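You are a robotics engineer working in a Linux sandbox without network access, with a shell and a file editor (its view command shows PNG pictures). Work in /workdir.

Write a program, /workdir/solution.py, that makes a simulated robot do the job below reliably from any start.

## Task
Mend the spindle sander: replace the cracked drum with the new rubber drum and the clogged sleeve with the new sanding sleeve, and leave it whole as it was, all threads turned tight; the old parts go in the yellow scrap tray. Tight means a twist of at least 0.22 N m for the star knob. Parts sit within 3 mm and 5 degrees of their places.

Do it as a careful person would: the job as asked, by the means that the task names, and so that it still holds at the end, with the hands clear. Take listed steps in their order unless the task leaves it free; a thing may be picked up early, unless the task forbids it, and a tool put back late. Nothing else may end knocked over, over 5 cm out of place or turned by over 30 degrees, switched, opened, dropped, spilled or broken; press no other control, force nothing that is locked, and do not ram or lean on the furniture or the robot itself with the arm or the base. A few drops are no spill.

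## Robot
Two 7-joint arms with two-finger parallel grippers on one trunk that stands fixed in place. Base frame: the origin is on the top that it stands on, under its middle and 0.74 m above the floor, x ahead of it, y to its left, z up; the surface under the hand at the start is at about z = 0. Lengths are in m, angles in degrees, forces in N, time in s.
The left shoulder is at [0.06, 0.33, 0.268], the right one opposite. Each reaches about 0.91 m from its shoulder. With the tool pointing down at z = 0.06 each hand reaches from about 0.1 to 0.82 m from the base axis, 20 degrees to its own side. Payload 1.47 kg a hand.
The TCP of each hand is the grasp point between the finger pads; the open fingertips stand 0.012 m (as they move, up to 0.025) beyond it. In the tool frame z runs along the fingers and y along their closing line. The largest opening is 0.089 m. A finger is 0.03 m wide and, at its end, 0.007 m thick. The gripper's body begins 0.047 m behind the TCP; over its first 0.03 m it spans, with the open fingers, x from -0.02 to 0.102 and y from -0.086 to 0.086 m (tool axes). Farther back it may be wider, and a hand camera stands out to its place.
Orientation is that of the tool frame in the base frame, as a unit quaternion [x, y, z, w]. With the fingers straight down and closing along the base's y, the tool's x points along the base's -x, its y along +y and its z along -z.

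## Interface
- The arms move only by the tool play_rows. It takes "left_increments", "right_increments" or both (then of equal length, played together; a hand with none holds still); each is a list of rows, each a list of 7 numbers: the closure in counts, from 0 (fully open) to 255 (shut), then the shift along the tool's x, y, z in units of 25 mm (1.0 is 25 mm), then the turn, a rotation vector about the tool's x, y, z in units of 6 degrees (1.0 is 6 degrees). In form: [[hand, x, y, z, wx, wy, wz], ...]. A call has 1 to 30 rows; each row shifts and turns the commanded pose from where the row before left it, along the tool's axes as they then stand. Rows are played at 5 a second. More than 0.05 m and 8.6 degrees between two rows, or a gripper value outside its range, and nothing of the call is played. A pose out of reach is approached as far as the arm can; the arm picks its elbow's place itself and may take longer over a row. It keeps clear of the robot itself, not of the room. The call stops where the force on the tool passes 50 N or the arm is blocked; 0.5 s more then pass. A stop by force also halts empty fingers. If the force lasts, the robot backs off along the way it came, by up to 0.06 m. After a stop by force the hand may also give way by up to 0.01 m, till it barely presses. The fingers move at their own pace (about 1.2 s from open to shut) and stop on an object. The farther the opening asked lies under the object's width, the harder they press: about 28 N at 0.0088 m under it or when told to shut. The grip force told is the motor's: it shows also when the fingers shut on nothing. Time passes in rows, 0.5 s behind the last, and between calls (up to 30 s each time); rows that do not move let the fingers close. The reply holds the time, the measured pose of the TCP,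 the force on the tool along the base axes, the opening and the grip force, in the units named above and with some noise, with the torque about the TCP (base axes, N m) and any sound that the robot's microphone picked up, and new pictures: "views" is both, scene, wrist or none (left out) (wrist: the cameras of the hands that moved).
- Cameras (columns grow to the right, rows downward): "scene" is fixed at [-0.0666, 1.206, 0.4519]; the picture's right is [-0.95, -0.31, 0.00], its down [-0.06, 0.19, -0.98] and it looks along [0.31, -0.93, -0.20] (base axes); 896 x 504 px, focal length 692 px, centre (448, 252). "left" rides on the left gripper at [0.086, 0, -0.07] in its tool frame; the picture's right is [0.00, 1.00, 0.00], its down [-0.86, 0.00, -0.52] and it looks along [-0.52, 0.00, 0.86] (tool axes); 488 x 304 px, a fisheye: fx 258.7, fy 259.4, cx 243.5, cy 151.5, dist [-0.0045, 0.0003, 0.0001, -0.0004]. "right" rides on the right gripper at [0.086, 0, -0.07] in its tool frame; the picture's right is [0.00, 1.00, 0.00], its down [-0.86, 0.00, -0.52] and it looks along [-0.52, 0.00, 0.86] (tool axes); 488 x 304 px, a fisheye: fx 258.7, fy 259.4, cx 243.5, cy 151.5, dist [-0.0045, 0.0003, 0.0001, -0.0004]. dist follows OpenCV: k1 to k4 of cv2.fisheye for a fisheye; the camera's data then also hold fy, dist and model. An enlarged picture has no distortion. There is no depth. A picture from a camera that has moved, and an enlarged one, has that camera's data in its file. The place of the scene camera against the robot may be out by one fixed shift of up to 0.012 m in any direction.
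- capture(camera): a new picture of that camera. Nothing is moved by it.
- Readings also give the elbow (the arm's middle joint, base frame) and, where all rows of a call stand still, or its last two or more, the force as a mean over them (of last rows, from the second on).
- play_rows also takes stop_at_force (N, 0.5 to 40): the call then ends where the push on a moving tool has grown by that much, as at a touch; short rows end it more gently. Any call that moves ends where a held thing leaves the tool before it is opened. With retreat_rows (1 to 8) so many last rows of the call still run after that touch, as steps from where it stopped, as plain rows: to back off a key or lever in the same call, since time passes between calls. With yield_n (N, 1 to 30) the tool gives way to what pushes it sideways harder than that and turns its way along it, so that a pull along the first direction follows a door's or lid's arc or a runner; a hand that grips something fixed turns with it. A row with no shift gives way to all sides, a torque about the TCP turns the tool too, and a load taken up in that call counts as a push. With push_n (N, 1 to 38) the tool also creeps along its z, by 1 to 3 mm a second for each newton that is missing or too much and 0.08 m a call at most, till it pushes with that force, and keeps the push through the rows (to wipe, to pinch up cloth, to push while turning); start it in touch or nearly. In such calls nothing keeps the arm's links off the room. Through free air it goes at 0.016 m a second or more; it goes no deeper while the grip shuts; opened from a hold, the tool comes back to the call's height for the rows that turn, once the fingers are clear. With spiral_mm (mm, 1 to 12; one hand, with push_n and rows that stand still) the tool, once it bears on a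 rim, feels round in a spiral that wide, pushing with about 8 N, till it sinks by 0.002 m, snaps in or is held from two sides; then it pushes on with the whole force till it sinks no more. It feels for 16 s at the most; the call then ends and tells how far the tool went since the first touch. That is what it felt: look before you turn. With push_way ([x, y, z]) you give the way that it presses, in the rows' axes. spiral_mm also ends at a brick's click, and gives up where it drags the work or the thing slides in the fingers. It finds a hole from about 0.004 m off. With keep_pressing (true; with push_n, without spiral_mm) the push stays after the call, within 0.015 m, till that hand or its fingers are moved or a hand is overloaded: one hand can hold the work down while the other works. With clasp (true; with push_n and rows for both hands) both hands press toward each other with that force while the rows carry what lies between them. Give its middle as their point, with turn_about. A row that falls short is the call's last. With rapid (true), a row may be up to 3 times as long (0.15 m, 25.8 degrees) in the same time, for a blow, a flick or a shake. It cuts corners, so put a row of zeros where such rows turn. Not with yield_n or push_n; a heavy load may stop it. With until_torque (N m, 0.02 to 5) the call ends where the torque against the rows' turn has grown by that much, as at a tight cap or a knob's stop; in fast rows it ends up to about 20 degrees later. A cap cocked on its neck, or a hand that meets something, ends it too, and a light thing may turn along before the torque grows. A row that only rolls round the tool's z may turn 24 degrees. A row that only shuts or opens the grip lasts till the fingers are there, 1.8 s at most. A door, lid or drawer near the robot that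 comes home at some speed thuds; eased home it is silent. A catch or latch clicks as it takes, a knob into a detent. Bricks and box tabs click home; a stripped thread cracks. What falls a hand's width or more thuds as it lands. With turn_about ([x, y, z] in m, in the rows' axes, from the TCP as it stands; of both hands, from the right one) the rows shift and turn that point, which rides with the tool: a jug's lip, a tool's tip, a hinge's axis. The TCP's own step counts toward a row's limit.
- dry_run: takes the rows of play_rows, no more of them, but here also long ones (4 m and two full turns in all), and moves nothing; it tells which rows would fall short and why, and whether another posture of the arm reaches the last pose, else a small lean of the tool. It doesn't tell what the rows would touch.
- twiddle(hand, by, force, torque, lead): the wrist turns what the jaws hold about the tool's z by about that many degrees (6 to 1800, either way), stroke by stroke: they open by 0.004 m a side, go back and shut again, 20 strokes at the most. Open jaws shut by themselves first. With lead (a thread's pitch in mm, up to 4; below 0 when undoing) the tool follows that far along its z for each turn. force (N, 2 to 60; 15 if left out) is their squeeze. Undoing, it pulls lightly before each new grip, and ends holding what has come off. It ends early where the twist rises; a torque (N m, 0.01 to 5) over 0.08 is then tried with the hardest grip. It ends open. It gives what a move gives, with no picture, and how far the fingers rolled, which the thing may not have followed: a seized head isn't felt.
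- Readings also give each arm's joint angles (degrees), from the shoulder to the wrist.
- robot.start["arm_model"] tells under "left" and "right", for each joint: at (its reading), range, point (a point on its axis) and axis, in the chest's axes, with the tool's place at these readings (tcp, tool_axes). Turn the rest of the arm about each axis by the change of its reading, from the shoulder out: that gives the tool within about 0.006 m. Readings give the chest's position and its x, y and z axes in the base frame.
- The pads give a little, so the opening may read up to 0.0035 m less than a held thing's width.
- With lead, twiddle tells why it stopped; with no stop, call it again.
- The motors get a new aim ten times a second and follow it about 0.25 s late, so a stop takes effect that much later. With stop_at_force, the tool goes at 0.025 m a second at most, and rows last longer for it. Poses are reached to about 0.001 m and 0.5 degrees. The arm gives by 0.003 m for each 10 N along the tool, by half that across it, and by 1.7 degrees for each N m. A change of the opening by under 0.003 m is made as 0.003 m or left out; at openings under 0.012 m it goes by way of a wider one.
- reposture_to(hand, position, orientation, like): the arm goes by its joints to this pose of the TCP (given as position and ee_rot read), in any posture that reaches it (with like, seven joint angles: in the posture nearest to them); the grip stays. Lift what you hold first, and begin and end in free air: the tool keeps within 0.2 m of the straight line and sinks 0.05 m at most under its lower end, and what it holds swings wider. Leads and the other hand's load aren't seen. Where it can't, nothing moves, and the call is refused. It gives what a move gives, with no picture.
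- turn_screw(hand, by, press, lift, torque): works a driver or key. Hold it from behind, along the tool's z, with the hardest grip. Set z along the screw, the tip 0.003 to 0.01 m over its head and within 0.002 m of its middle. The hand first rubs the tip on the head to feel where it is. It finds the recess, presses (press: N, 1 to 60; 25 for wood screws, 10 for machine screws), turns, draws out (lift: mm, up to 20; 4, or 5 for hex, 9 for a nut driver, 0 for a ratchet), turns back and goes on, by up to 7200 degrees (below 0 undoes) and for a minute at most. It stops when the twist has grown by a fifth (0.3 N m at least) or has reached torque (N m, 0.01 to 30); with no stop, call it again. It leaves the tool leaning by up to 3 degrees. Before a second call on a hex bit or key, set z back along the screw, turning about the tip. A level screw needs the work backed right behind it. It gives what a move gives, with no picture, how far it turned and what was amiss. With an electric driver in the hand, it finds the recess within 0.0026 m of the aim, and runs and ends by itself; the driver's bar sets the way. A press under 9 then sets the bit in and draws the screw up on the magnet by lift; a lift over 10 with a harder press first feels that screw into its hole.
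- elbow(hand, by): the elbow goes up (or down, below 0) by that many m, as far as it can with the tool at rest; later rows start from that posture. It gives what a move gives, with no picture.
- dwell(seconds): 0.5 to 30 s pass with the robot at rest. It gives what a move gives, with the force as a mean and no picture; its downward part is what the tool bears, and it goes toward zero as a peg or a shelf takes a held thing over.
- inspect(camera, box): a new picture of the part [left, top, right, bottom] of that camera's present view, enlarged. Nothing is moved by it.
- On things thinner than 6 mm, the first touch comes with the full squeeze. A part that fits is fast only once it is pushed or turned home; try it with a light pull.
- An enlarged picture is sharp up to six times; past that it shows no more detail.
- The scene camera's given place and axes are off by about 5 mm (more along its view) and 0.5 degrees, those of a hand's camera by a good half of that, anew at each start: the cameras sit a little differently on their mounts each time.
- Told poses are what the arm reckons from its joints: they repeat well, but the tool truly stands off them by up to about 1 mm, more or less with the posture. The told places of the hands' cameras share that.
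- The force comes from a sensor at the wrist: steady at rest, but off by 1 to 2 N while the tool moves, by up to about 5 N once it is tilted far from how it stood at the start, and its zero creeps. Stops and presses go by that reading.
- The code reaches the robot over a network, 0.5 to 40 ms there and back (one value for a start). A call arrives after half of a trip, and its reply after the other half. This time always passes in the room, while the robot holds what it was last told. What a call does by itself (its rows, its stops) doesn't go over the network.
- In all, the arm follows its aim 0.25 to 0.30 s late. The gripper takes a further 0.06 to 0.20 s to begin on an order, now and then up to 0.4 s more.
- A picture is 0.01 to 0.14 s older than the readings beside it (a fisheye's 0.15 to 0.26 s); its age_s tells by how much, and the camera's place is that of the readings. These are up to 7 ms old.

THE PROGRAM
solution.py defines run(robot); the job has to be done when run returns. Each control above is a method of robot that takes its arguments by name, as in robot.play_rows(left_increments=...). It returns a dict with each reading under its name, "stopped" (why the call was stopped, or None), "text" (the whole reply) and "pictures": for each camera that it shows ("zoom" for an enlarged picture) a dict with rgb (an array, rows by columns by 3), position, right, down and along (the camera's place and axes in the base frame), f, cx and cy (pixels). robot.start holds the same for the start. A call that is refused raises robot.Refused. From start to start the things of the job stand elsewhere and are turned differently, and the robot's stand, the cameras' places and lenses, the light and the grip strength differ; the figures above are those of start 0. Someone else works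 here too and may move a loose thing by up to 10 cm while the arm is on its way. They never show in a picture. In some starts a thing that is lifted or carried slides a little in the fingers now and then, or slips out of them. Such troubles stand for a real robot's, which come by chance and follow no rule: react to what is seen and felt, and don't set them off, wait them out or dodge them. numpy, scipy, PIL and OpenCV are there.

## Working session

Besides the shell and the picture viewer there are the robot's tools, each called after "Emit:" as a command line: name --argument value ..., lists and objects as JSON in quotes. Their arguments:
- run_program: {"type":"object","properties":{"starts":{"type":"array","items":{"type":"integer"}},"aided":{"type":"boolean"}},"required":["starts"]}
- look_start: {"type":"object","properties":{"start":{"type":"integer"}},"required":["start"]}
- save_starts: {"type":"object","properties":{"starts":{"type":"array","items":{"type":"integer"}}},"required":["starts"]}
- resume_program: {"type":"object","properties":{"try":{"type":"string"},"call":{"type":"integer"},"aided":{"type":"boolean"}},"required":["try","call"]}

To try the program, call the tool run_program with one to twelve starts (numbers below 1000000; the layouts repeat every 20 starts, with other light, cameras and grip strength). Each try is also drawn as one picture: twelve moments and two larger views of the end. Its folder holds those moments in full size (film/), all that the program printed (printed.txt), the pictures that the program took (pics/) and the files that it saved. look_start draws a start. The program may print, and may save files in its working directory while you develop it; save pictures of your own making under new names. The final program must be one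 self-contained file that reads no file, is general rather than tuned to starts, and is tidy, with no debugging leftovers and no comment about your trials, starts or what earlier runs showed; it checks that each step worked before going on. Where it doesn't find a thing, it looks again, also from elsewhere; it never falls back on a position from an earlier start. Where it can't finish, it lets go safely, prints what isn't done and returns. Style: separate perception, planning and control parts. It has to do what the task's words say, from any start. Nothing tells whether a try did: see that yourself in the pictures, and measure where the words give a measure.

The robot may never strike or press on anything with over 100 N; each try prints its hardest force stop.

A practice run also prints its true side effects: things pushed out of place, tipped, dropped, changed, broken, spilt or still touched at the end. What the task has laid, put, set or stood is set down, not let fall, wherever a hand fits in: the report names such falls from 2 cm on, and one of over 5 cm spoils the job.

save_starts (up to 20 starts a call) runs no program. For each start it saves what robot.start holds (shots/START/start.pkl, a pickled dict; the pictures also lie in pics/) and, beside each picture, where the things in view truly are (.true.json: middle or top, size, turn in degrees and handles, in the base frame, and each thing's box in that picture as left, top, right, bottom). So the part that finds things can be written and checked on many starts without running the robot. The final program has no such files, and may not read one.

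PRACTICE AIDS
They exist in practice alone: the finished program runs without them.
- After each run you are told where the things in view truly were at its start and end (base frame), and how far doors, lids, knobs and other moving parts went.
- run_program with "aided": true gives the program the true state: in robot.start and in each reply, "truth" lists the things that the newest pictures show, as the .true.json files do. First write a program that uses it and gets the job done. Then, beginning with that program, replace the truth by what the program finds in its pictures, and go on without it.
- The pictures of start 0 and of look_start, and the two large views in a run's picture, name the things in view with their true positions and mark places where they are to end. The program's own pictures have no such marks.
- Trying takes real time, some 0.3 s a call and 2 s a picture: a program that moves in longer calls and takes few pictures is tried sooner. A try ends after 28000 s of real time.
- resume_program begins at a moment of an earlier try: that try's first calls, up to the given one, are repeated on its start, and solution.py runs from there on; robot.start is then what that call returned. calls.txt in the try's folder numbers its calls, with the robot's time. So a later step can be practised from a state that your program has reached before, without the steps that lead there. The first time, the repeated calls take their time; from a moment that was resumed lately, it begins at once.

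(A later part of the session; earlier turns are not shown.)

View /workdir/exp/o.png

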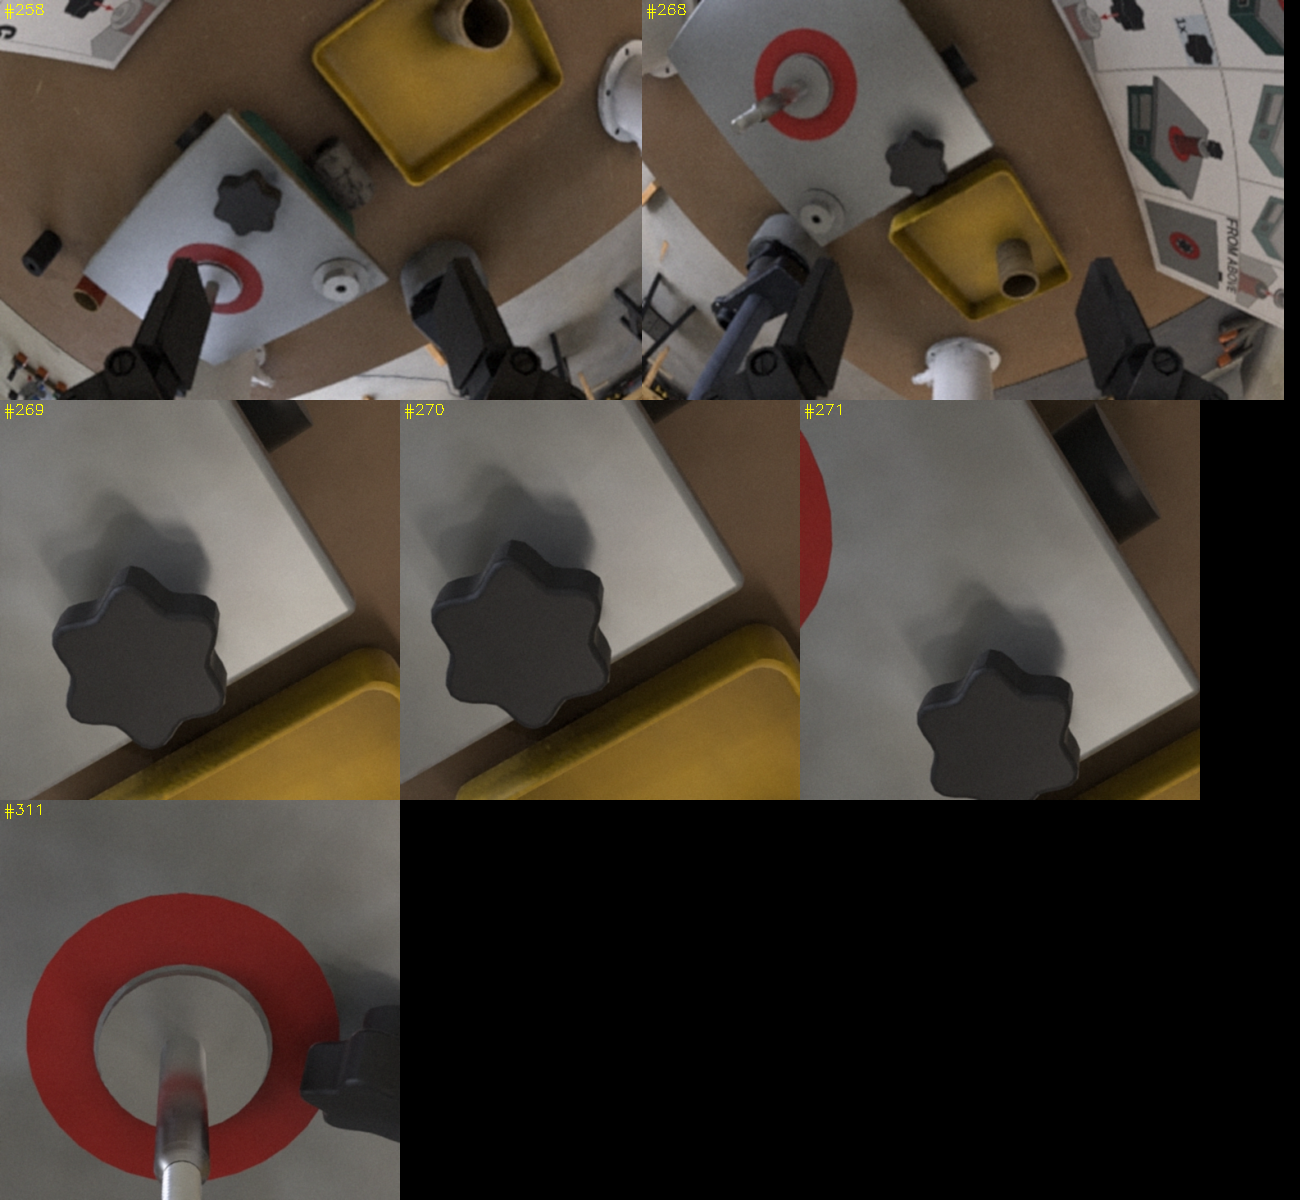

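```bash
cd /workdir; ls; wc -l prog/*.py; cat prog/a_head.py; cat build.sh inj.sh
```

```text
__pycache__
build.sh
ds.py
ed.py
exp
inj.sh
lg.sh
lib0.py
lj.sh
mont.py
pics
prog
prog_v1
prog_v2
prog_v3
replay.py
runs
shots
solution.py
src
start0
tbl.py
troubles.py
  153 prog/a_head.py
  480 prog/b_see.py
  415 prog/c_plan.py
  164 prog/d_ctl.py
  562 prog/e_job.py
 1774 total
"""Mend the spindle sander: swap its drum and sleeve, then refit the washer and the star knob.

The file has five parts: the things, perception, planning, control and the job.
Lengths are in m and angles in degrees; places are in the robot's base frame.
"""
from collections import namedtuple
from itertools import islice, product

import cv2
import numpy as np
from scipy.optimize import least_squares
from scipy.spatial.transform import Rotation

# ======================================================================================
# The things
# ======================================================================================

UP = np.array([0.0, 0.0, 1.0])

ARM_BASES = {"left": np.array([0.06, 0.33]), "right": np.array([0.06, -0.33])}
SHOULDER_Z = 0.268
FULL_OPENING = 0.0888
CAMERA_PLACE = np.array([0.086, 0.0, -0.07])  # in the tool frame
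CAMERA_AXES = np.array([[0.0, 1.0, 0.0], [-0.856, 0.0, -0.517], [-0.517, 0.0, 0.856]])

WORK_AREA = ((-0.06, 0.70), (-0.62, 0.62))  # the x and y ranges in which things are sought
TABLE_Z = 0.100  # the sander's own table
TABLE_HALF = np.array([0.09, 0.115])
RING_RADIUS = 0.042  # the red insert round the spindle
STUD_TOP_Z = 0.185
THREAD_PITCH = 0.00125
KNOB_LOOSE_Z = 0.196  # the height of the knob's centre when it sits on the thread's start
TRAY_HALF = np.array([0.075, 0.09])
TRAY_FLOOR_Z, TRAY_RIM_Z = 0.004, 0.035

Pose = namedtuple("Pose", "centre frame")  # the frame's third column is the part's axis
Box = namedtuple("Box", "centre yaw half")  # a level rectangle


class Trouble(Exception):
    """A step did not work."""


class Part:
    """A part that is round about one axis. Heights are along that axis, from its centre.

    barrels: (radius, low, high) of the cylinders that it is made of; the fingers take the last.
    rims: (radius, height) of the circular edges that show in pictures.
    seat: the height of its centre in the whole sander.
    reach: how far above its centre the TCP takes it.
    squeeze: how far under its width the fingers are told to close.
    falls: the tilts in which it can come to rest after a fall, other than upright.
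    """

    def __init__(self, name, colour, barrels, rims, seat, reach, squeeze, falls=(90,),
                 lobed=False, soft=False, hollow=False):
        self.name, self.colour, self.barrels, self.rims = name, colour, barrels, rims
        self.seat, self.reach, self.squeeze, self.falls = seat, reach, squeeze, falls
        self.lobed, self.soft, self.hollow = lobed, soft, hollow
        self.half = barrels[-1][2]
        self.radius = max(barrel[0] for barrel in barrels)
        self.width = 2 * barrels[-1][0]
        self.reversible = len(barrels) == 1


def make_drum(name, colour, soft=False):
    rims = [(radius, sign * height) for sign in (1, -1) for radius, height in ((0.0189, 0.0293), (0.0063, 0.0293))]
    return Part(name, colour, [(0.019, -0.03, 0.03)], rims, 0.134, 0.027, 0.008, soft=soft)


def make_sleeve(name, colour):
    rims = [(radius, sign * 0.0296) for sign in (1, -1) for radius in (0.0217, 0.0194)]
    return Part(name, colour, [(0.0217, -0.0295, 0.0295)], rims, 0.1335, 0.027, 0.005, hollow=True)


OLD_DRUM, NEW_DRUM = make_drum("cracked drum", "grey"), make_drum("new rubber drum", "black", soft=True)
OLD_SLEEVE, NEW_SLEEVE = make_sleeve("clogged sleeve", "tan"), make_sleeve("new sanding sleeve", "red")
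WASHER = Part("clamp washer", "steel", [(0.022, -0.006, -0.003), (0.014, -0.003, 0.006)],
              [(0.022, -0.006), (0.022, -0.003), (0.014, 0.006), (0.0043, 0.006), (0.0043, -0.006)],
              0.170, 0.0235, 0.012, falls=(180,))
KNOB = Part("star knob", "black", [(0.01, -0.013, -0.001), (0.0195, -0.001, 0.013)],
            [(0.01, -0.013), (0.0045, -0.013)], 0.189, 0.020, 0.010, falls=(50, 90, 180), lobed=True)
OLD_PARTS, NEW_PARTS = (OLD_SLEEVE, OLD_DRUM), (NEW_SLEEVE, NEW_DRUM)


def wrap(angle, period=360.0):
    return (angle + period / 2) % period - period / 2


def spin(yaw):
    return Rotation.from_euler("z", yaw, degrees=True)


def bearing_of(vector):
    return np.degrees(np.arctan2(vector[1], vector[0]))


def at(place, z):
    return np.array([place[0], place[1], z], float)


def apart(a, b):
    """The level distance between two places."""
    return np.linalg.norm(np.asarray(a)[..., :2] - np.asarray(b)[..., :2], axis=-1)


def upright(centre, yaw=0.0):
    return Pose(np.asarray(centre, float), spin(yaw).as_matrix())


def tilt_of(part, pose):
    """How far the part's axis is from the way that it stands in the sander."""
    rise = abs(pose.frame[2, 2]) if part.reversible else pose.frame[2, 2]
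    return np.degrees(np.arccos(np.clip(rise, -1, 1)))


def is_lying(part, pose):
    return 25 < tilt_of(part, pose) < 155


def extent(part, cosine):
    """How far the part reaches from its centre in a direction that has this cosine with its axis."""
    sine = np.sqrt(max(0.0, 1 - cosine ** 2))
    return max(radius * sine + height * cosine for radius, *ends in part.barrels for height in ends)


def depth_below_centre(part, frame):
    return extent(part, -frame[2, 2])


def ends_of(part, pose):
    return [pose.centre + sign * part.half * pose.frame[:, 2] for sign in (1, -1)]


def top_of(part, pose):
    return pose.centre[2] + extent(part, pose.frame[2, 2])


def fingertip(opening):
    """How far the fingertips stand beyond the TCP."""
    return np.interp(opening, [0.03, 0.044, 0.054, 0.068, FULL_OPENING], [0.025, 0.024, 0.0225, 0.0195, 0.0125])


def grid_of(*ranges):
    """All points of the grid that the given coordinate lists span."""
    return np.stack(np.meshgrid(*ranges, indexing="ij"), -1).reshape(-1, len(ranges))


def within(box, points, margin=0.0):
    local = (np.asarray(points)[..., :2] - box.centre) @ spin(box.yaw).as_matrix()[:2, :2]
    return np.all(np.abs(local) <= box.half + margin, axis=-1)


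#!/bin/sh
# usage: build.sh [dev] [extra.py]
cd /workdir
cat prog/[a-e]_*.py > solution.py
if [ "$1" = dev ]; then cat src/dev.py >> solution.py; fi
if [ -n "$2" ]; then cat "$2" >> solution.py; fi
python3 -m py_compile solution.py && wc -l solution.py
#!/bin/sh
# inj.sh "{'carries': [..], 'count': n}"
cd /workdir
python3 - "$1" <<'P'
import sys
open('/workdir/exp/_inj.py','w').write(open('/workdir/exp/inject.py').read().replace('__PLAN__', sys.argv[1]))
P
./build.sh dev exp/_inj.py
```

```bash
cd /workdir; cat prog/b_see.py
```

```text
# ======================================================================================
# Perception
# ======================================================================================

LIKELY, SURE = 0.45, 0.55  # matches from which a place is worth a closer look, and a part counts as seen
FAINT, BOLD = 0.5, 6.0  # strengths of an edge, in units of the picture's grain


class View:
    """A picture of a hand camera, placed by the hand's pose and the camera's mount error."""

    def __init__(self, picture, tcp, rot, opening, mount):
        self.picture, self.tcp, self.rot, self.opening = picture, tcp, rot, opening
        self.rgb = np.asarray(picture["rgb"], np.float32)
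        self.focal = np.array([picture["f"], picture.get("fy", picture["f"])])
        self.middle = np.array([picture["cx"], picture["cy"]])
        self.blur = 0.8 if "dist" in picture else 1.5  # of its sharpest edges, in pixels
        self.free = np.ones(self.rgb.shape[:2], np.float32)
        self.remount(mount)
        self.cover(self._fingers())

    def remount(self, mount):
        """Apply a mount error: a shift and a small turn, both in the camera's own axes."""
        u, _, v = np.linalg.svd(np.array([self.picture[key] for key in ("right", "down", "along")]))
        self.eye = self.tcp + (CAMERA_AXES @ CAMERA_PLACE + mount[:3]) @ (u @ v)
        self.axes = Rotation.from_rotvec(mount[3:]).as_matrix() @ u @ v

    def project(self, points):
        local = (points - self.eye) @ self.axes.T
        if "dist" in self.picture:
            off = np.hypot(local[..., 0], local[..., 1]) + 1e-9
            angle = np.arctan2(off, local[..., 2])
            scale = angle * np.polyval([*self.picture["dist"][::-1], 1.0], angle ** 2) / off
        else:
            scale = 1 / np.maximum(local[..., 2], 1e-4)
        return self.middle + self.focal * local[..., :2] * scale[..., None]

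    def onto_level(self, pixels, z):
        """Where pixels of an enlarged picture meet a level plane."""
        rays = np.column_stack([(pixels - self.middle) / self.focal, np.ones(len(pixels))]) @ self.axes
        return self.eye + rays * ((z - self.eye[2]) / rays[:, 2])[:, None]

    def sample(self, image, points):
        """The image's values at the points; zero where they are out of the picture or behind a finger."""
        image = np.asarray(image, np.float32)
        return read_pixels(image * (self.free if image.ndim == 2 else self.free[..., None]), self.project(points))

    def shows(self, points):
        return read_pixels(self.free, self.project(points)) > 0.99

    def cover(self, bodies, nearer_than=np.inf):
        """Disregard the pixels that show the given convex bodies, each a set of points."""
        self._edges = {}
        for body in bodies:
            ahead = body[(body - self.eye) @ self.axes[2] > 0.005]
            if len(ahead) and np.linalg.norm(body.mean(0) - self.eye) < nearer_than:
                corners = np.clip(self.project(ahead), -9000, 9000).astype(np.int32)
                cv2.fillConvexPoly(self.free, cv2.convexHull(corners), 0.0)

    def _fingers(self):
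        gap, tip = self.opening / 2, fingertip(self.opening)
        for side in (1, -1):
            pad = grid_of([-0.016, 0.016], [side * (gap - 0.0012), side * (gap + 0.013)], [tip, -0.03])
            knuckle = grid_of([-0.02, 0.02], [side * (gap + 0.006), side * (gap + 0.04)], [tip - 0.04, -0.06])
            yield from (self.tcp + self.rot.apply(block) for block in (pad, knuckle))

    def edges(self, blur):
        """Per pixel: the tensor of the colour steps there, in units of the grain, and whether the pixel counts."""
        if blur not in self._edges:
            soft = cv2.GaussianBlur(np.sqrt(self.rgb + 4), (0, 0), blur)
            across, down = (cv2.Sobel(soft, -1, *order) * blur * 0.31 for order in ((1, 0), (0, 1)))
            tensor = np.dstack([(a * b).sum(-1) for a, b in ((across, across), (across, down), (down, down))])
            grain = np.sqrt(np.percentile(tensor[..., 0] + tensor[..., 2], 25)) + 0.03
            self._edges[blur] = np.dstack([tensor / np.float32(grain) ** 2, self.free])
        return self._edges[blur]

    def tones(self):
        """Per pixel: the log ratios red to green and green to blue, and the brightness."""
        soft = cv2.GaussianBlur(self.rgb, (0, 0), 0.8) + 4
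        return np.log(soft[..., 0] / soft[..., 1]), np.log(soft[..., 1] / soft[..., 2]), soft[..., 1]

    def coloured(self, colour):
        """The mask of the pixels that have the named colour."""
        redness, warmth, light = self.tones()
        neutral = redness + warmth < 0.3
        return {
            "red": redness > 0.5,
            "yellow": (warmth > 0.52) & (redness < 0.42) & (light > 35),
            "black": (redness < 0.4) & ((light < 42) | (neutral & (light < 95))),
            "grey": ((redness < 0.2) & (warmth < 0.5) & (light < 150)) | (light < 40),
            "steel": (redness + warmth < 0.4) & (light > 50),
            "tan": (warmth > 0.13) & (warmth < 0.52) & (redness < 0.3) & (light > 45),
            "table": neutral & (light > 60),
        }[colour]


def read_pixels(image, pixels):
    """Interpolated values of an image at any array of pixels; zero outside the image."""
    flat = np.clip(pixels.reshape(-1, 2), -9, 9000).astype(np.float32)
    padded = np.concatenate([flat, np.zeros((1024 - len(flat) % 1024, 2), np.float32)]).reshape(-1, 1024, 2)
    values = cv2.remap(image, padded, None, cv2.INTER_LINEAR)
    return values.reshape(-1, *image.shape[2:])[:len(flat)].reshape(*pixels.shape[:-1], *image.shape[2:])


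def circle(radius, height, count):
    angle = (np.arange(count) + 0.5) * 2 * np.pi / count
    radius = radius(angle) if callable(radius) else radius
    return np.column_stack([radius * np.cos(angle), radius * np.sin(angle), np.full(count, height)])


def hull(part, pose, spare=0.0):
    """Points that span a part."""
    rims = [circle(radius + spare, height, 16)
            for radius, low, high in part.barrels for height in (low - spare, high + spare)]
    return pose.centre + np.vstack(rims) @ pose.frame.T


def lobe_radius(angle):
    """The star knob's head seen from above, with a lobe's tip at angle zero."""
    return 0.01915 + 0.0024 * np.cos(6 * angle)


def outline(part, eyes, density):
    """Edge points of a part, their directions and whether they show, for eyes in the part's frame."""
    loops = [circle(radius, height, int(density * (0.4 + 27 * radius))) for radius, height in part.rims]
    if part.lobed:
        loops += [circle(lobe_radius, height, 2 * density) for height in (0.0123, -0.0001)]
    points = [np.broadcast_to(loop, (len(eyes), *loop.shape)) for loop in loops]
    ways = [np.roll(loop, -1, 1) - np.roll(loop, 1, 1) for loop in points]
    for radius, low, high in part.barrels:
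        girth = circle(lobe_radius if part.lobed and radius == part.radius else radius, 0.0, 60)
        sideways = (eyes[:, :1] * girth[:, 1] - eyes[:, 1:2] * girth[:, 0]) / (apart(eyes[:, None], girth) + 1e-9)
        heights, step = np.linspace(low, high, int(density * (high - low) / 0.18) + 3, retstep=True)
        for flank in (sideways.argmin(1), sideways.argmax(1)):
            points.append(girth[flank, None] + heights[1:-1, None] * UP)
            ways.append(np.broadcast_to(UP * 2 * step, points[-1].shape))
    points, ways = np.concatenate(points, 1), np.concatenate(ways, 1)
    return points, ways, ~hidden(part, points, eyes[:, None] - points)


def hidden(part, points, sights):
    """Whether the sight lines from the points pass through the part itself."""
    nearest = -(points[..., :2] * sights[..., :2]).sum(-1) / ((sights[..., :2] ** 2).sum(-1) + 1e-12)
    climb = np.where(np.abs(sights[..., 2]) < 1e-9, 1e-9, sights[..., 2])
    result = np.zeros(points.shape[:-1], bool)
    for radius, low, high in part.barrels:
        radius = radius - (0.0025 if part.lobed else 0.0008)
        a, b = (low + 0.0008 - points[..., 2]) / climb, (high - 0.0008 - points[..., 2]) / climb
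        first, last = np.maximum(np.minimum(a, b), 0), np.maximum(a, b)
        inmost = points[..., :2] + sights[..., :2] * np.clip(nearest, first, np.maximum(first, last))[..., None]
        result |= (last > first) & ((inmost ** 2).sum(-1) < radius ** 2)
    return result


def match(view, part, centres, frames, blur, strength, density=36):
    """For each pose, the share of the part's outline that lies on edges; one of the given strength counts half."""
    points, ways, showing = outline(part, np.linalg.solve(frames, (view.eye - centres)[..., None])[..., 0], density)
    turned = frames.transpose(0, 2, 1)
    points = points @ turned + centres[:, None]
    pixels = view.project(points)
    along = view.project(points + 0.1 * ways @ turned) - pixels
    length = np.linalg.norm(along, axis=-1) + 1e-9
    x, y = along[..., 0] / length, along[..., 1] / length
    xx, xy, yy, free = np.moveaxis(read_pixels(view.edges(blur), pixels), -1, 0)
    lengthwise = np.maximum(xx * x ** 2 + 2 * xy * x * y + yy * y ** 2, 0)
    step = np.maximum(np.sqrt(np.maximum(xx + yy - lengthwise, 0)) - 2 * np.sqrt(lengthwise), 0)
    weight = length * showing * free
    return (weight * step / (step + strength)).sum(1) / np.maximum(weight.sum(1), 0.7 * (length * showing).sum(1))


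def match_of(view, part, pose, strength=FAINT):
    return match(view, part, pose.centre[None], pose.frame[None], view.blur, strength)[0]


def climb_to_best(score, size, rounds=12):
    """The best trial of an evolving population that starts as standard normal numbers.

    score(trials, spread) rates the trials; spread tells how far the good ones still lie apart.
    """
    random = np.random.default_rng(0)
    trials, spread = random.standard_normal((300 * size, size)), 1.0
    for _ in range(rounds):
        scores = np.where(np.abs(trials).max(1) < 3.5, score(trials, spread), -1.0)
        order = np.argsort(-scores)[:24]
        elite = trials[order]
        scatter = elite - elite.mean(0)
        spread = np.sqrt((scatter ** 2).mean())
        parents = elite[(random.random(176) ** 2 * len(elite)).astype(int)]
        steps = random.standard_normal((176, len(elite))) @ scatter * 0.8 / np.sqrt(len(elite))
        trials = np.vstack([elite, parents + steps])
    return elite[0], scores[order[0]]


def refine(view, part, pose, shifts, turns=()):
    """Fit a part's pose to a picture, free along the shifts and about the turns (rotation vectors).

    Their lengths tell how far off the given pose may be.
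    """
    shifts, turns = np.reshape(shifts, (-1, 3)), np.radians(np.reshape(turns, (-1, 3)))
    pixels_off = view.focal[0] * np.linalg.norm(shifts, axis=1).max() / np.linalg.norm(pose.centre - view.eye)

    def poses(trials):
        frames = Rotation.from_rotvec(trials[:, len(shifts):] @ turns).as_matrix() @ pose.frame
        return pose.centre + trials[:, :len(shifts)] @ shifts, frames

    def score(trials, spread):
        blur = view.blur * 2 ** int(np.clip(np.log2(spread * pixels_off / view.blur / 2 + 1e-9), 0, 2))
        return match(view, part, *poses(trials), blur, BOLD)

    centres, frames = poses(climb_to_best(score, len(shifts) + len(turns))[0][None])
    return Pose(centres[0], frames[0])


def colour_share(view, part, pose):
    """The share of the part's surface, as the camera sees it, that has the part's colour."""
    radius, low, high = part.barrels[-1]
    skin = np.vstack([circle(radius - 0.002 * part.lobed, z, 36) for z in np.linspace(low, high, 8)[1:-1]])
    outward, areas = skin * [1, 1, 0] / radius, np.full(len(skin), 2 * (high - low) / len(skin))
    if not part.hollow:
        faces = np.vstack([circle(k * radius, z, 18) for z in (low, high) for k in (0.55, 0.77)])
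        skin, outward = np.vstack([skin, faces]), np.vstack([outward, np.repeat([-UP, UP], 36, axis=0)])
        areas = np.r_[areas, np.full(len(faces), radius / 36)]
    points = pose.centre + skin @ pose.frame.T
    sights = view.eye - points
    facing = ((outward @ pose.frame.T) * sights).sum(1) / np.linalg.norm(sights, axis=1)
    weights = areas * facing * (facing > 0.25) * view.shows(points)
    return np.average(view.sample(view.coloured(part.colour), points), weights=weights) if weights.any() else 1.0


def likeness(view, part, pose):
    """The part's match in a pose, or zero if the colour there is not its own."""
    return match_of(view, part, pose) * (colour_share(view, part, pose) > 0.4)


def refine_resting(view, part, pose, off):
    """Fit a part that rests on a level surface and may be about `off` from the given place."""
    standing = abs(pose.frame[2, 2]) > 0.98
    turns = [] if standing and not part.lobed else [8 * UP]
    return refine(view, part, pose, off * np.eye(3)[:2], turns)


def refine_perched(view, part, pose):
    """Fit a part that leans on the spindle, free in every way."""
    return refine(view, part, pose, 0.003 * np.eye(3), 8 * pose.frame.T[:3 if part.lobed else 2])


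def refine_on_spindle(view, part, pose, calibrated):
    """Fit a part that is on the spindle, at about the given height."""
    play = 0.0004 if calibrated else 0.003
    return refine(view, part, pose, np.diag([play, play, 0.002]), [20 * UP] if part.lobed else [])


def refine_held(view, part, pose):
    """Fit a part between the pads: it can slide along them and swivel, but not leave their middle.

    Returns its pose and match.
    """
    x, y, z = view.rot.as_matrix().T
    loss = max(0.0, 1 - view.opening / part.width) if part.soft else 0.0
    squash = np.eye(3) - loss * np.outer(y, y) + 0.2 * loss * np.outer(x, x)
    start = Pose(pose.centre, squash @ pose.frame)
    roll = [2 * pose.frame[:, 2]] if part.lobed else []
    fitted = refine(view, part, start, [0.0015 * x, 0.0004 * y], roll)
    slid = refine(view, part, start, [0.005 * x, 0.005 * z, 0.0004 * y], [6 * y] + roll)
    gain = match_of(view, part, slid, BOLD) - match_of(view, part, fitted, BOLD)
    if gain > 0.06 or np.linalg.norm(fitted.centre - pose.centre) > 0.002:
        fitted = slid
    u, _, v = np.linalg.svd(fitted.frame)
    return Pose(fitted.centre, u @ v), match_of(view, part, fitted)


def tilted_frames(part, tilts):
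    """The different ways in which a part can be turned about the vertical, at each of the tilts."""
    angles = []
    for tilt in tilts:
        period = 360 if tilt % 180 else 60 if part.lobed else 15
        angles += [(yaw, tilt, 30) for yaw in range(0, period, 15)]
    return Rotation.from_euler("ZYZ", angles, degrees=True).as_matrix()


def on_bare_surface(view, part, pose):
    """Whether the surface that the part would rest on shows round it. A printed picture fails this."""
    floor = pose.centre[2] - depth_below_centre(part, pose.frame)
    if floor < TRAY_FLOOR_Z / 2:
        surface = bench_mask(view)
    else:
        surface = view.coloured("yellow" if floor < TRAY_RIM_Z else "table")
    ring = at(pose.centre, floor) + circle(np.hypot(part.radius, part.half) + 0.006, 0.0, 12)
    return view.sample(surface, ring).sum() >= 2.5


def rough_poses(view, part, supports, tilts):
    """Distinct poses that suit a wide picture, best first, with the part's lowest point level with a support."""
    window = int(view.focal[0] * 2 * part.radius / np.linalg.norm(supports - view.eye, axis=1).min(initial=1.0)) + 1
    share = cv2.blur(view.coloured(part.colour).astype(np.float32), (window, window))
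    supports = supports[view.sample(share, supports + part.half * UP) > 0.05]
    found, blur = [], 1.6 if window > 40 else 0.8
    for frame in tilted_frames(part, tilts):
        for first in range(0, len(supports), 4000):
            centres = supports[first:first + 4000] + depth_below_centre(part, frame) * UP
            scores = match(view, part, centres, np.broadcast_to(frame, (len(centres), 3, 3)), blur, FAINT, 18)
            found += [(scores[i], Pose(centres[i], frame)) for i in np.argsort(-scores)[:25]]
    distinct = []
    for _, pose in sorted(found, key=lambda item: -item[0]):
        if len(distinct) < 10 and not any(np.linalg.norm(pose.centre - other.centre) < 0.012 and
                                          abs(pose.frame[:, 2] @ other.frame[:, 2]) > 0.8 for other in distinct):
            distinct.append(pose)
    return distinct


def best_few(view, part, poses):
    """Those of the poses that are worth a closer look."""
    rated = sorted(((likeness(view, part, pose), pose) for pose in poses), key=lambda item: -item[0])
    return [pose for quality, pose in rated[:3] if quality > LIKELY]


def suggest_resting(view, part, supports, tilt):
    """The likeliest poses of a part that rests on one of the supports at a tilt."""
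    fits = [refine_resting(view, part, pose, 0.002) for pose in rough_poses(view, part, supports, [tilt])]
    return best_few(view, part, [pose for pose in fits if on_bare_surface(view, part, pose)])


def suggest_on_spindle(view, part, spindle):
    """The likeliest pose of a part that is on the spindle, at its seat or above."""
    supports = grid_of(spindle[:1], spindle[1:], np.arange(part.seat - part.half, STUD_TOP_Z + 0.002, 0.002))
    return rough_poses(view, part, supports, [0])[:1]


def suggest_perched(view, part, spindle):
    """The likeliest poses of a part that has been caught askew by the spindle or by what is on it."""
    offsets = np.arange(-0.024, 0.025, 0.004)
    supports = at(spindle, 0.0) + grid_of(offsets, offsets, [TABLE_Z + 0.004, 0.152, 0.164, 0.176])
    poses = rough_poses(view, part, supports, range(0, 91, 15))
    return best_few(view, part, [refine_perched(view, part, pose) for pose in poses[:4]])


def level_grid(step, z):
    """Points of a level plane over the work area, as an array of x by y by 3."""
    xs, ys = (np.arange(low, high, step) for low, high in WORK_AREA)
    return grid_of(xs, ys, [z]).reshape(len(xs), len(ys), 3)


def find_ring(views):
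    """The middle of the red ring on the sander's grey table, or None."""
    step = 0.003
    points = level_grid(step, TABLE_Z)
    radius = np.hypot(*np.mgrid[-24:25, -24:25]) * step

    def share(layer, inner, outer):
        band = ((radius >= inner) & (radius < outer)).astype(np.float32)
        return cv2.filter2D(layer, -1, band / band.sum(), borderType=cv2.BORDER_CONSTANT)

    votes = np.zeros(points.shape[:2])
    for view in views:
        red, grey = (view.sample(view.coloured(colour), points) for colour in ("red", "table"))
        vote = (share(red, 0.027, 0.04) - share(red, 0, 0.016)) * share(grey, 0.047, 0.07)
        votes += np.where(vote > 0.2, vote, 0)
    best = np.unravel_index(votes.argmax(), votes.shape)
    return points[best][:2] if votes[best] > 0.4 else None


def ring_edge(view, middle):
    """Pixels on the outer edge of the red ring, in an enlarged picture."""
    radii = RING_RADIUS + np.arange(-0.012, 0.012, 0.0001)
    spokes = at(middle, TABLE_Z) + circle(1.0, 0.0, 120)[:, None] * radii[:, None]
    soft = cv2.GaussianBlur(view.rgb, (0, 0), 1.0)
    tint, red = view.sample(soft[..., 0] - soft[..., 1], spokes), view.sample(view.coloured("red"), spokes)
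    grey = view.sample(view.coloured("table"), spokes)
    fall = np.maximum(-np.gradient(tint, axis=1), 0) ** 2
    pixels = []
    for k, j in enumerate((tint[:, :-8] - tint[:, 8:]).argmax(1) + 4):
        if 15 <= j < len(radii) - 15 and red[k, j - 15] > 0.9 and grey[k, j + 15] > 0.9:
            near = slice(j - 10, j + 11)
            pixels.append(np.average(view.project(spokes[k, near]), 0, fall[k, near] + 1e-9))
    return np.reshape(pixels, (-1, 2))


def ring_middle(view, guess):
    """The ring's middle from one enlarged picture, or None if too little of it shows."""
    edge = ring_edge(view, guess)
    if len(edge) < 45:
        return None
    points = view.onto_level(edge, TABLE_Z)
    return least_squares(lambda middle: (apart(points, middle) - RING_RADIUS) / 0.0003, guess, x_scale=1e-3,
                         loss="soft_l1").x


def calibrate_on_ring(views, middle):
    """From pictures of the ring with the hand turned, find the camera's mount error and the ring's middle.

    Returns None if the ring hardly shows, or if its edge does not come out round.
    """
    edges = [ring_edge(view, middle) for view in views]
    if min(len(edge) for edge in edges) < 35:
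        return None
    usual = np.array([0.0025, 0.0025, 0.005] + [np.radians(0.3)] * 3)

    def misses(guess):
        for view in views:
            view.remount(guess[:6])
        return np.concatenate([apart(view.onto_level(edge, TABLE_Z), guess[6:]) - RING_RADIUS
                               for view, edge in zip(views, edges)])

    fit = least_squares(lambda guess: np.r_[misses(guess) / 0.001, guess[:6] / usual], np.r_[np.zeros(6), middle],
                        x_scale=1e-3, loss="soft_l1")
    return (fit.x[:6], fit.x[6:]) if np.median(np.abs(misses(fit.x))) < 0.0005 else None


def fit_box(views, colour, z, guess, off, turn):
    """Fit a level rectangle of one colour at height z. Returns it and its match."""
    along = np.linspace(-0.85, 0.85, 12)
    sides = [(np.array(normal), np.abs(normal[::-1])) for normal in ((1, 0), (-1, 0), (0, 1), (0, -1))]
    inside, outside = (np.array([(normal + k * way) * guess.half + normal * sign * gap for normal, way in sides
                                 for k in along for gap in (0.002, 0.006, 0.014)]) for sign in (-1, 1))
    masks = [view.coloured(colour).astype(np.float32) for view in views]

    def score(trials, _):
        angle = np.radians(guess.yaw + turn * trials[:, 2:])
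        centres, total = guess.centre + off * trials[:, :2], 0.0
        for band, sign in ((inside, 1), (outside, -1)):
            x = centres[:, :1] + np.cos(angle) * band[:, 0] - np.sin(angle) * band[:, 1]
            y = centres[:, 1:] + np.sin(angle) * band[:, 0] + np.cos(angle) * band[:, 1]
            points = np.stack([x, y, np.full_like(x, z)], -1)
            for view, mask in zip(views, masks):
                total = total + sign * view.sample(mask, points).mean(1)
        return total

    best, quality = climb_to_best(score, 3)
    return Box(guess.centre + off * best[:2], guess.yaw + turn * best[2], guess.half), quality


def find_table(views, spindle):
    return fit_box(views, "table", TABLE_Z, Box(spindle, 0.0, TABLE_HALF), 0.008, 50.0)[0]


def find_tray(views):
    """The rim of the yellow tray, or None."""
    step = 0.004
    points = level_grid(step, TRAY_RIM_Z)
    yellow = sum(view.sample(view.coloured("yellow"), points) for view in views)
    share = cv2.blur(yellow, (int(0.13 / step),) * 2)
    best = np.unravel_index(share.argmax(), share.shape)
    if share[best] < 0.4:
        return None
    tray, quality = fit_box(views, "yellow", TRAY_RIM_Z, Box(points[best][:2], 0.0, TRAY_HALF), 0.015, 50.0)
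    return tray if quality > 0.4 else None


def bench_mask(view):
    """The pixels that show the bare brown bench."""
    redness, warmth, light = view.tones()
    brown = (redness > 0.1) & (redness < 0.4) & (warmth > 0.12) & (warmth < 0.48) & (light > 25)
    if brown.mean() < 0.03:
        return np.zeros(brown.shape, np.float32)
    usual = [np.median(layer[brown]) for layer in (redness, warmth, light)]
    bench = (np.abs(redness - usual[0]) < 0.1) & (np.abs(warmth - usual[1]) < 0.13) & (light > 0.3 * usual[2])
    return cv2.erode(cv2.medianBlur(bench.astype(np.uint8), 3), np.ones((3, 3), np.uint8)).astype(np.float32)


class Relief:
    """How high things may stand over each place: whatever is seen in front of bare bench is free."""

    STEP, LEVELS = 0.01, np.arange(0.0, 0.31, 0.02)

    def __init__(self):
        self.points = level_grid(self.STEP, 0.0)
        self.heights = np.full(self.points.shape[:2], self.LEVELS[-1], np.float32)

    def carve(self, view):
        mask = bench_mask(view)
        for z in self.LEVELS[self.LEVELS < view.eye[2] - 0.03]:
            free = view.sample(mask, self.points + z * UP) > 0.9
            self.heights[free] = np.minimum(self.heights[free], z)

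    def height(self, points):
        cells = np.rint((points[..., :2] - self.points[0, 0, :2]) / self.STEP).astype(int)
        cells = np.clip(cells, 0, np.array(self.heights.shape) - 1)
        return self.heights[cells[..., 0], cells[..., 1]]
```

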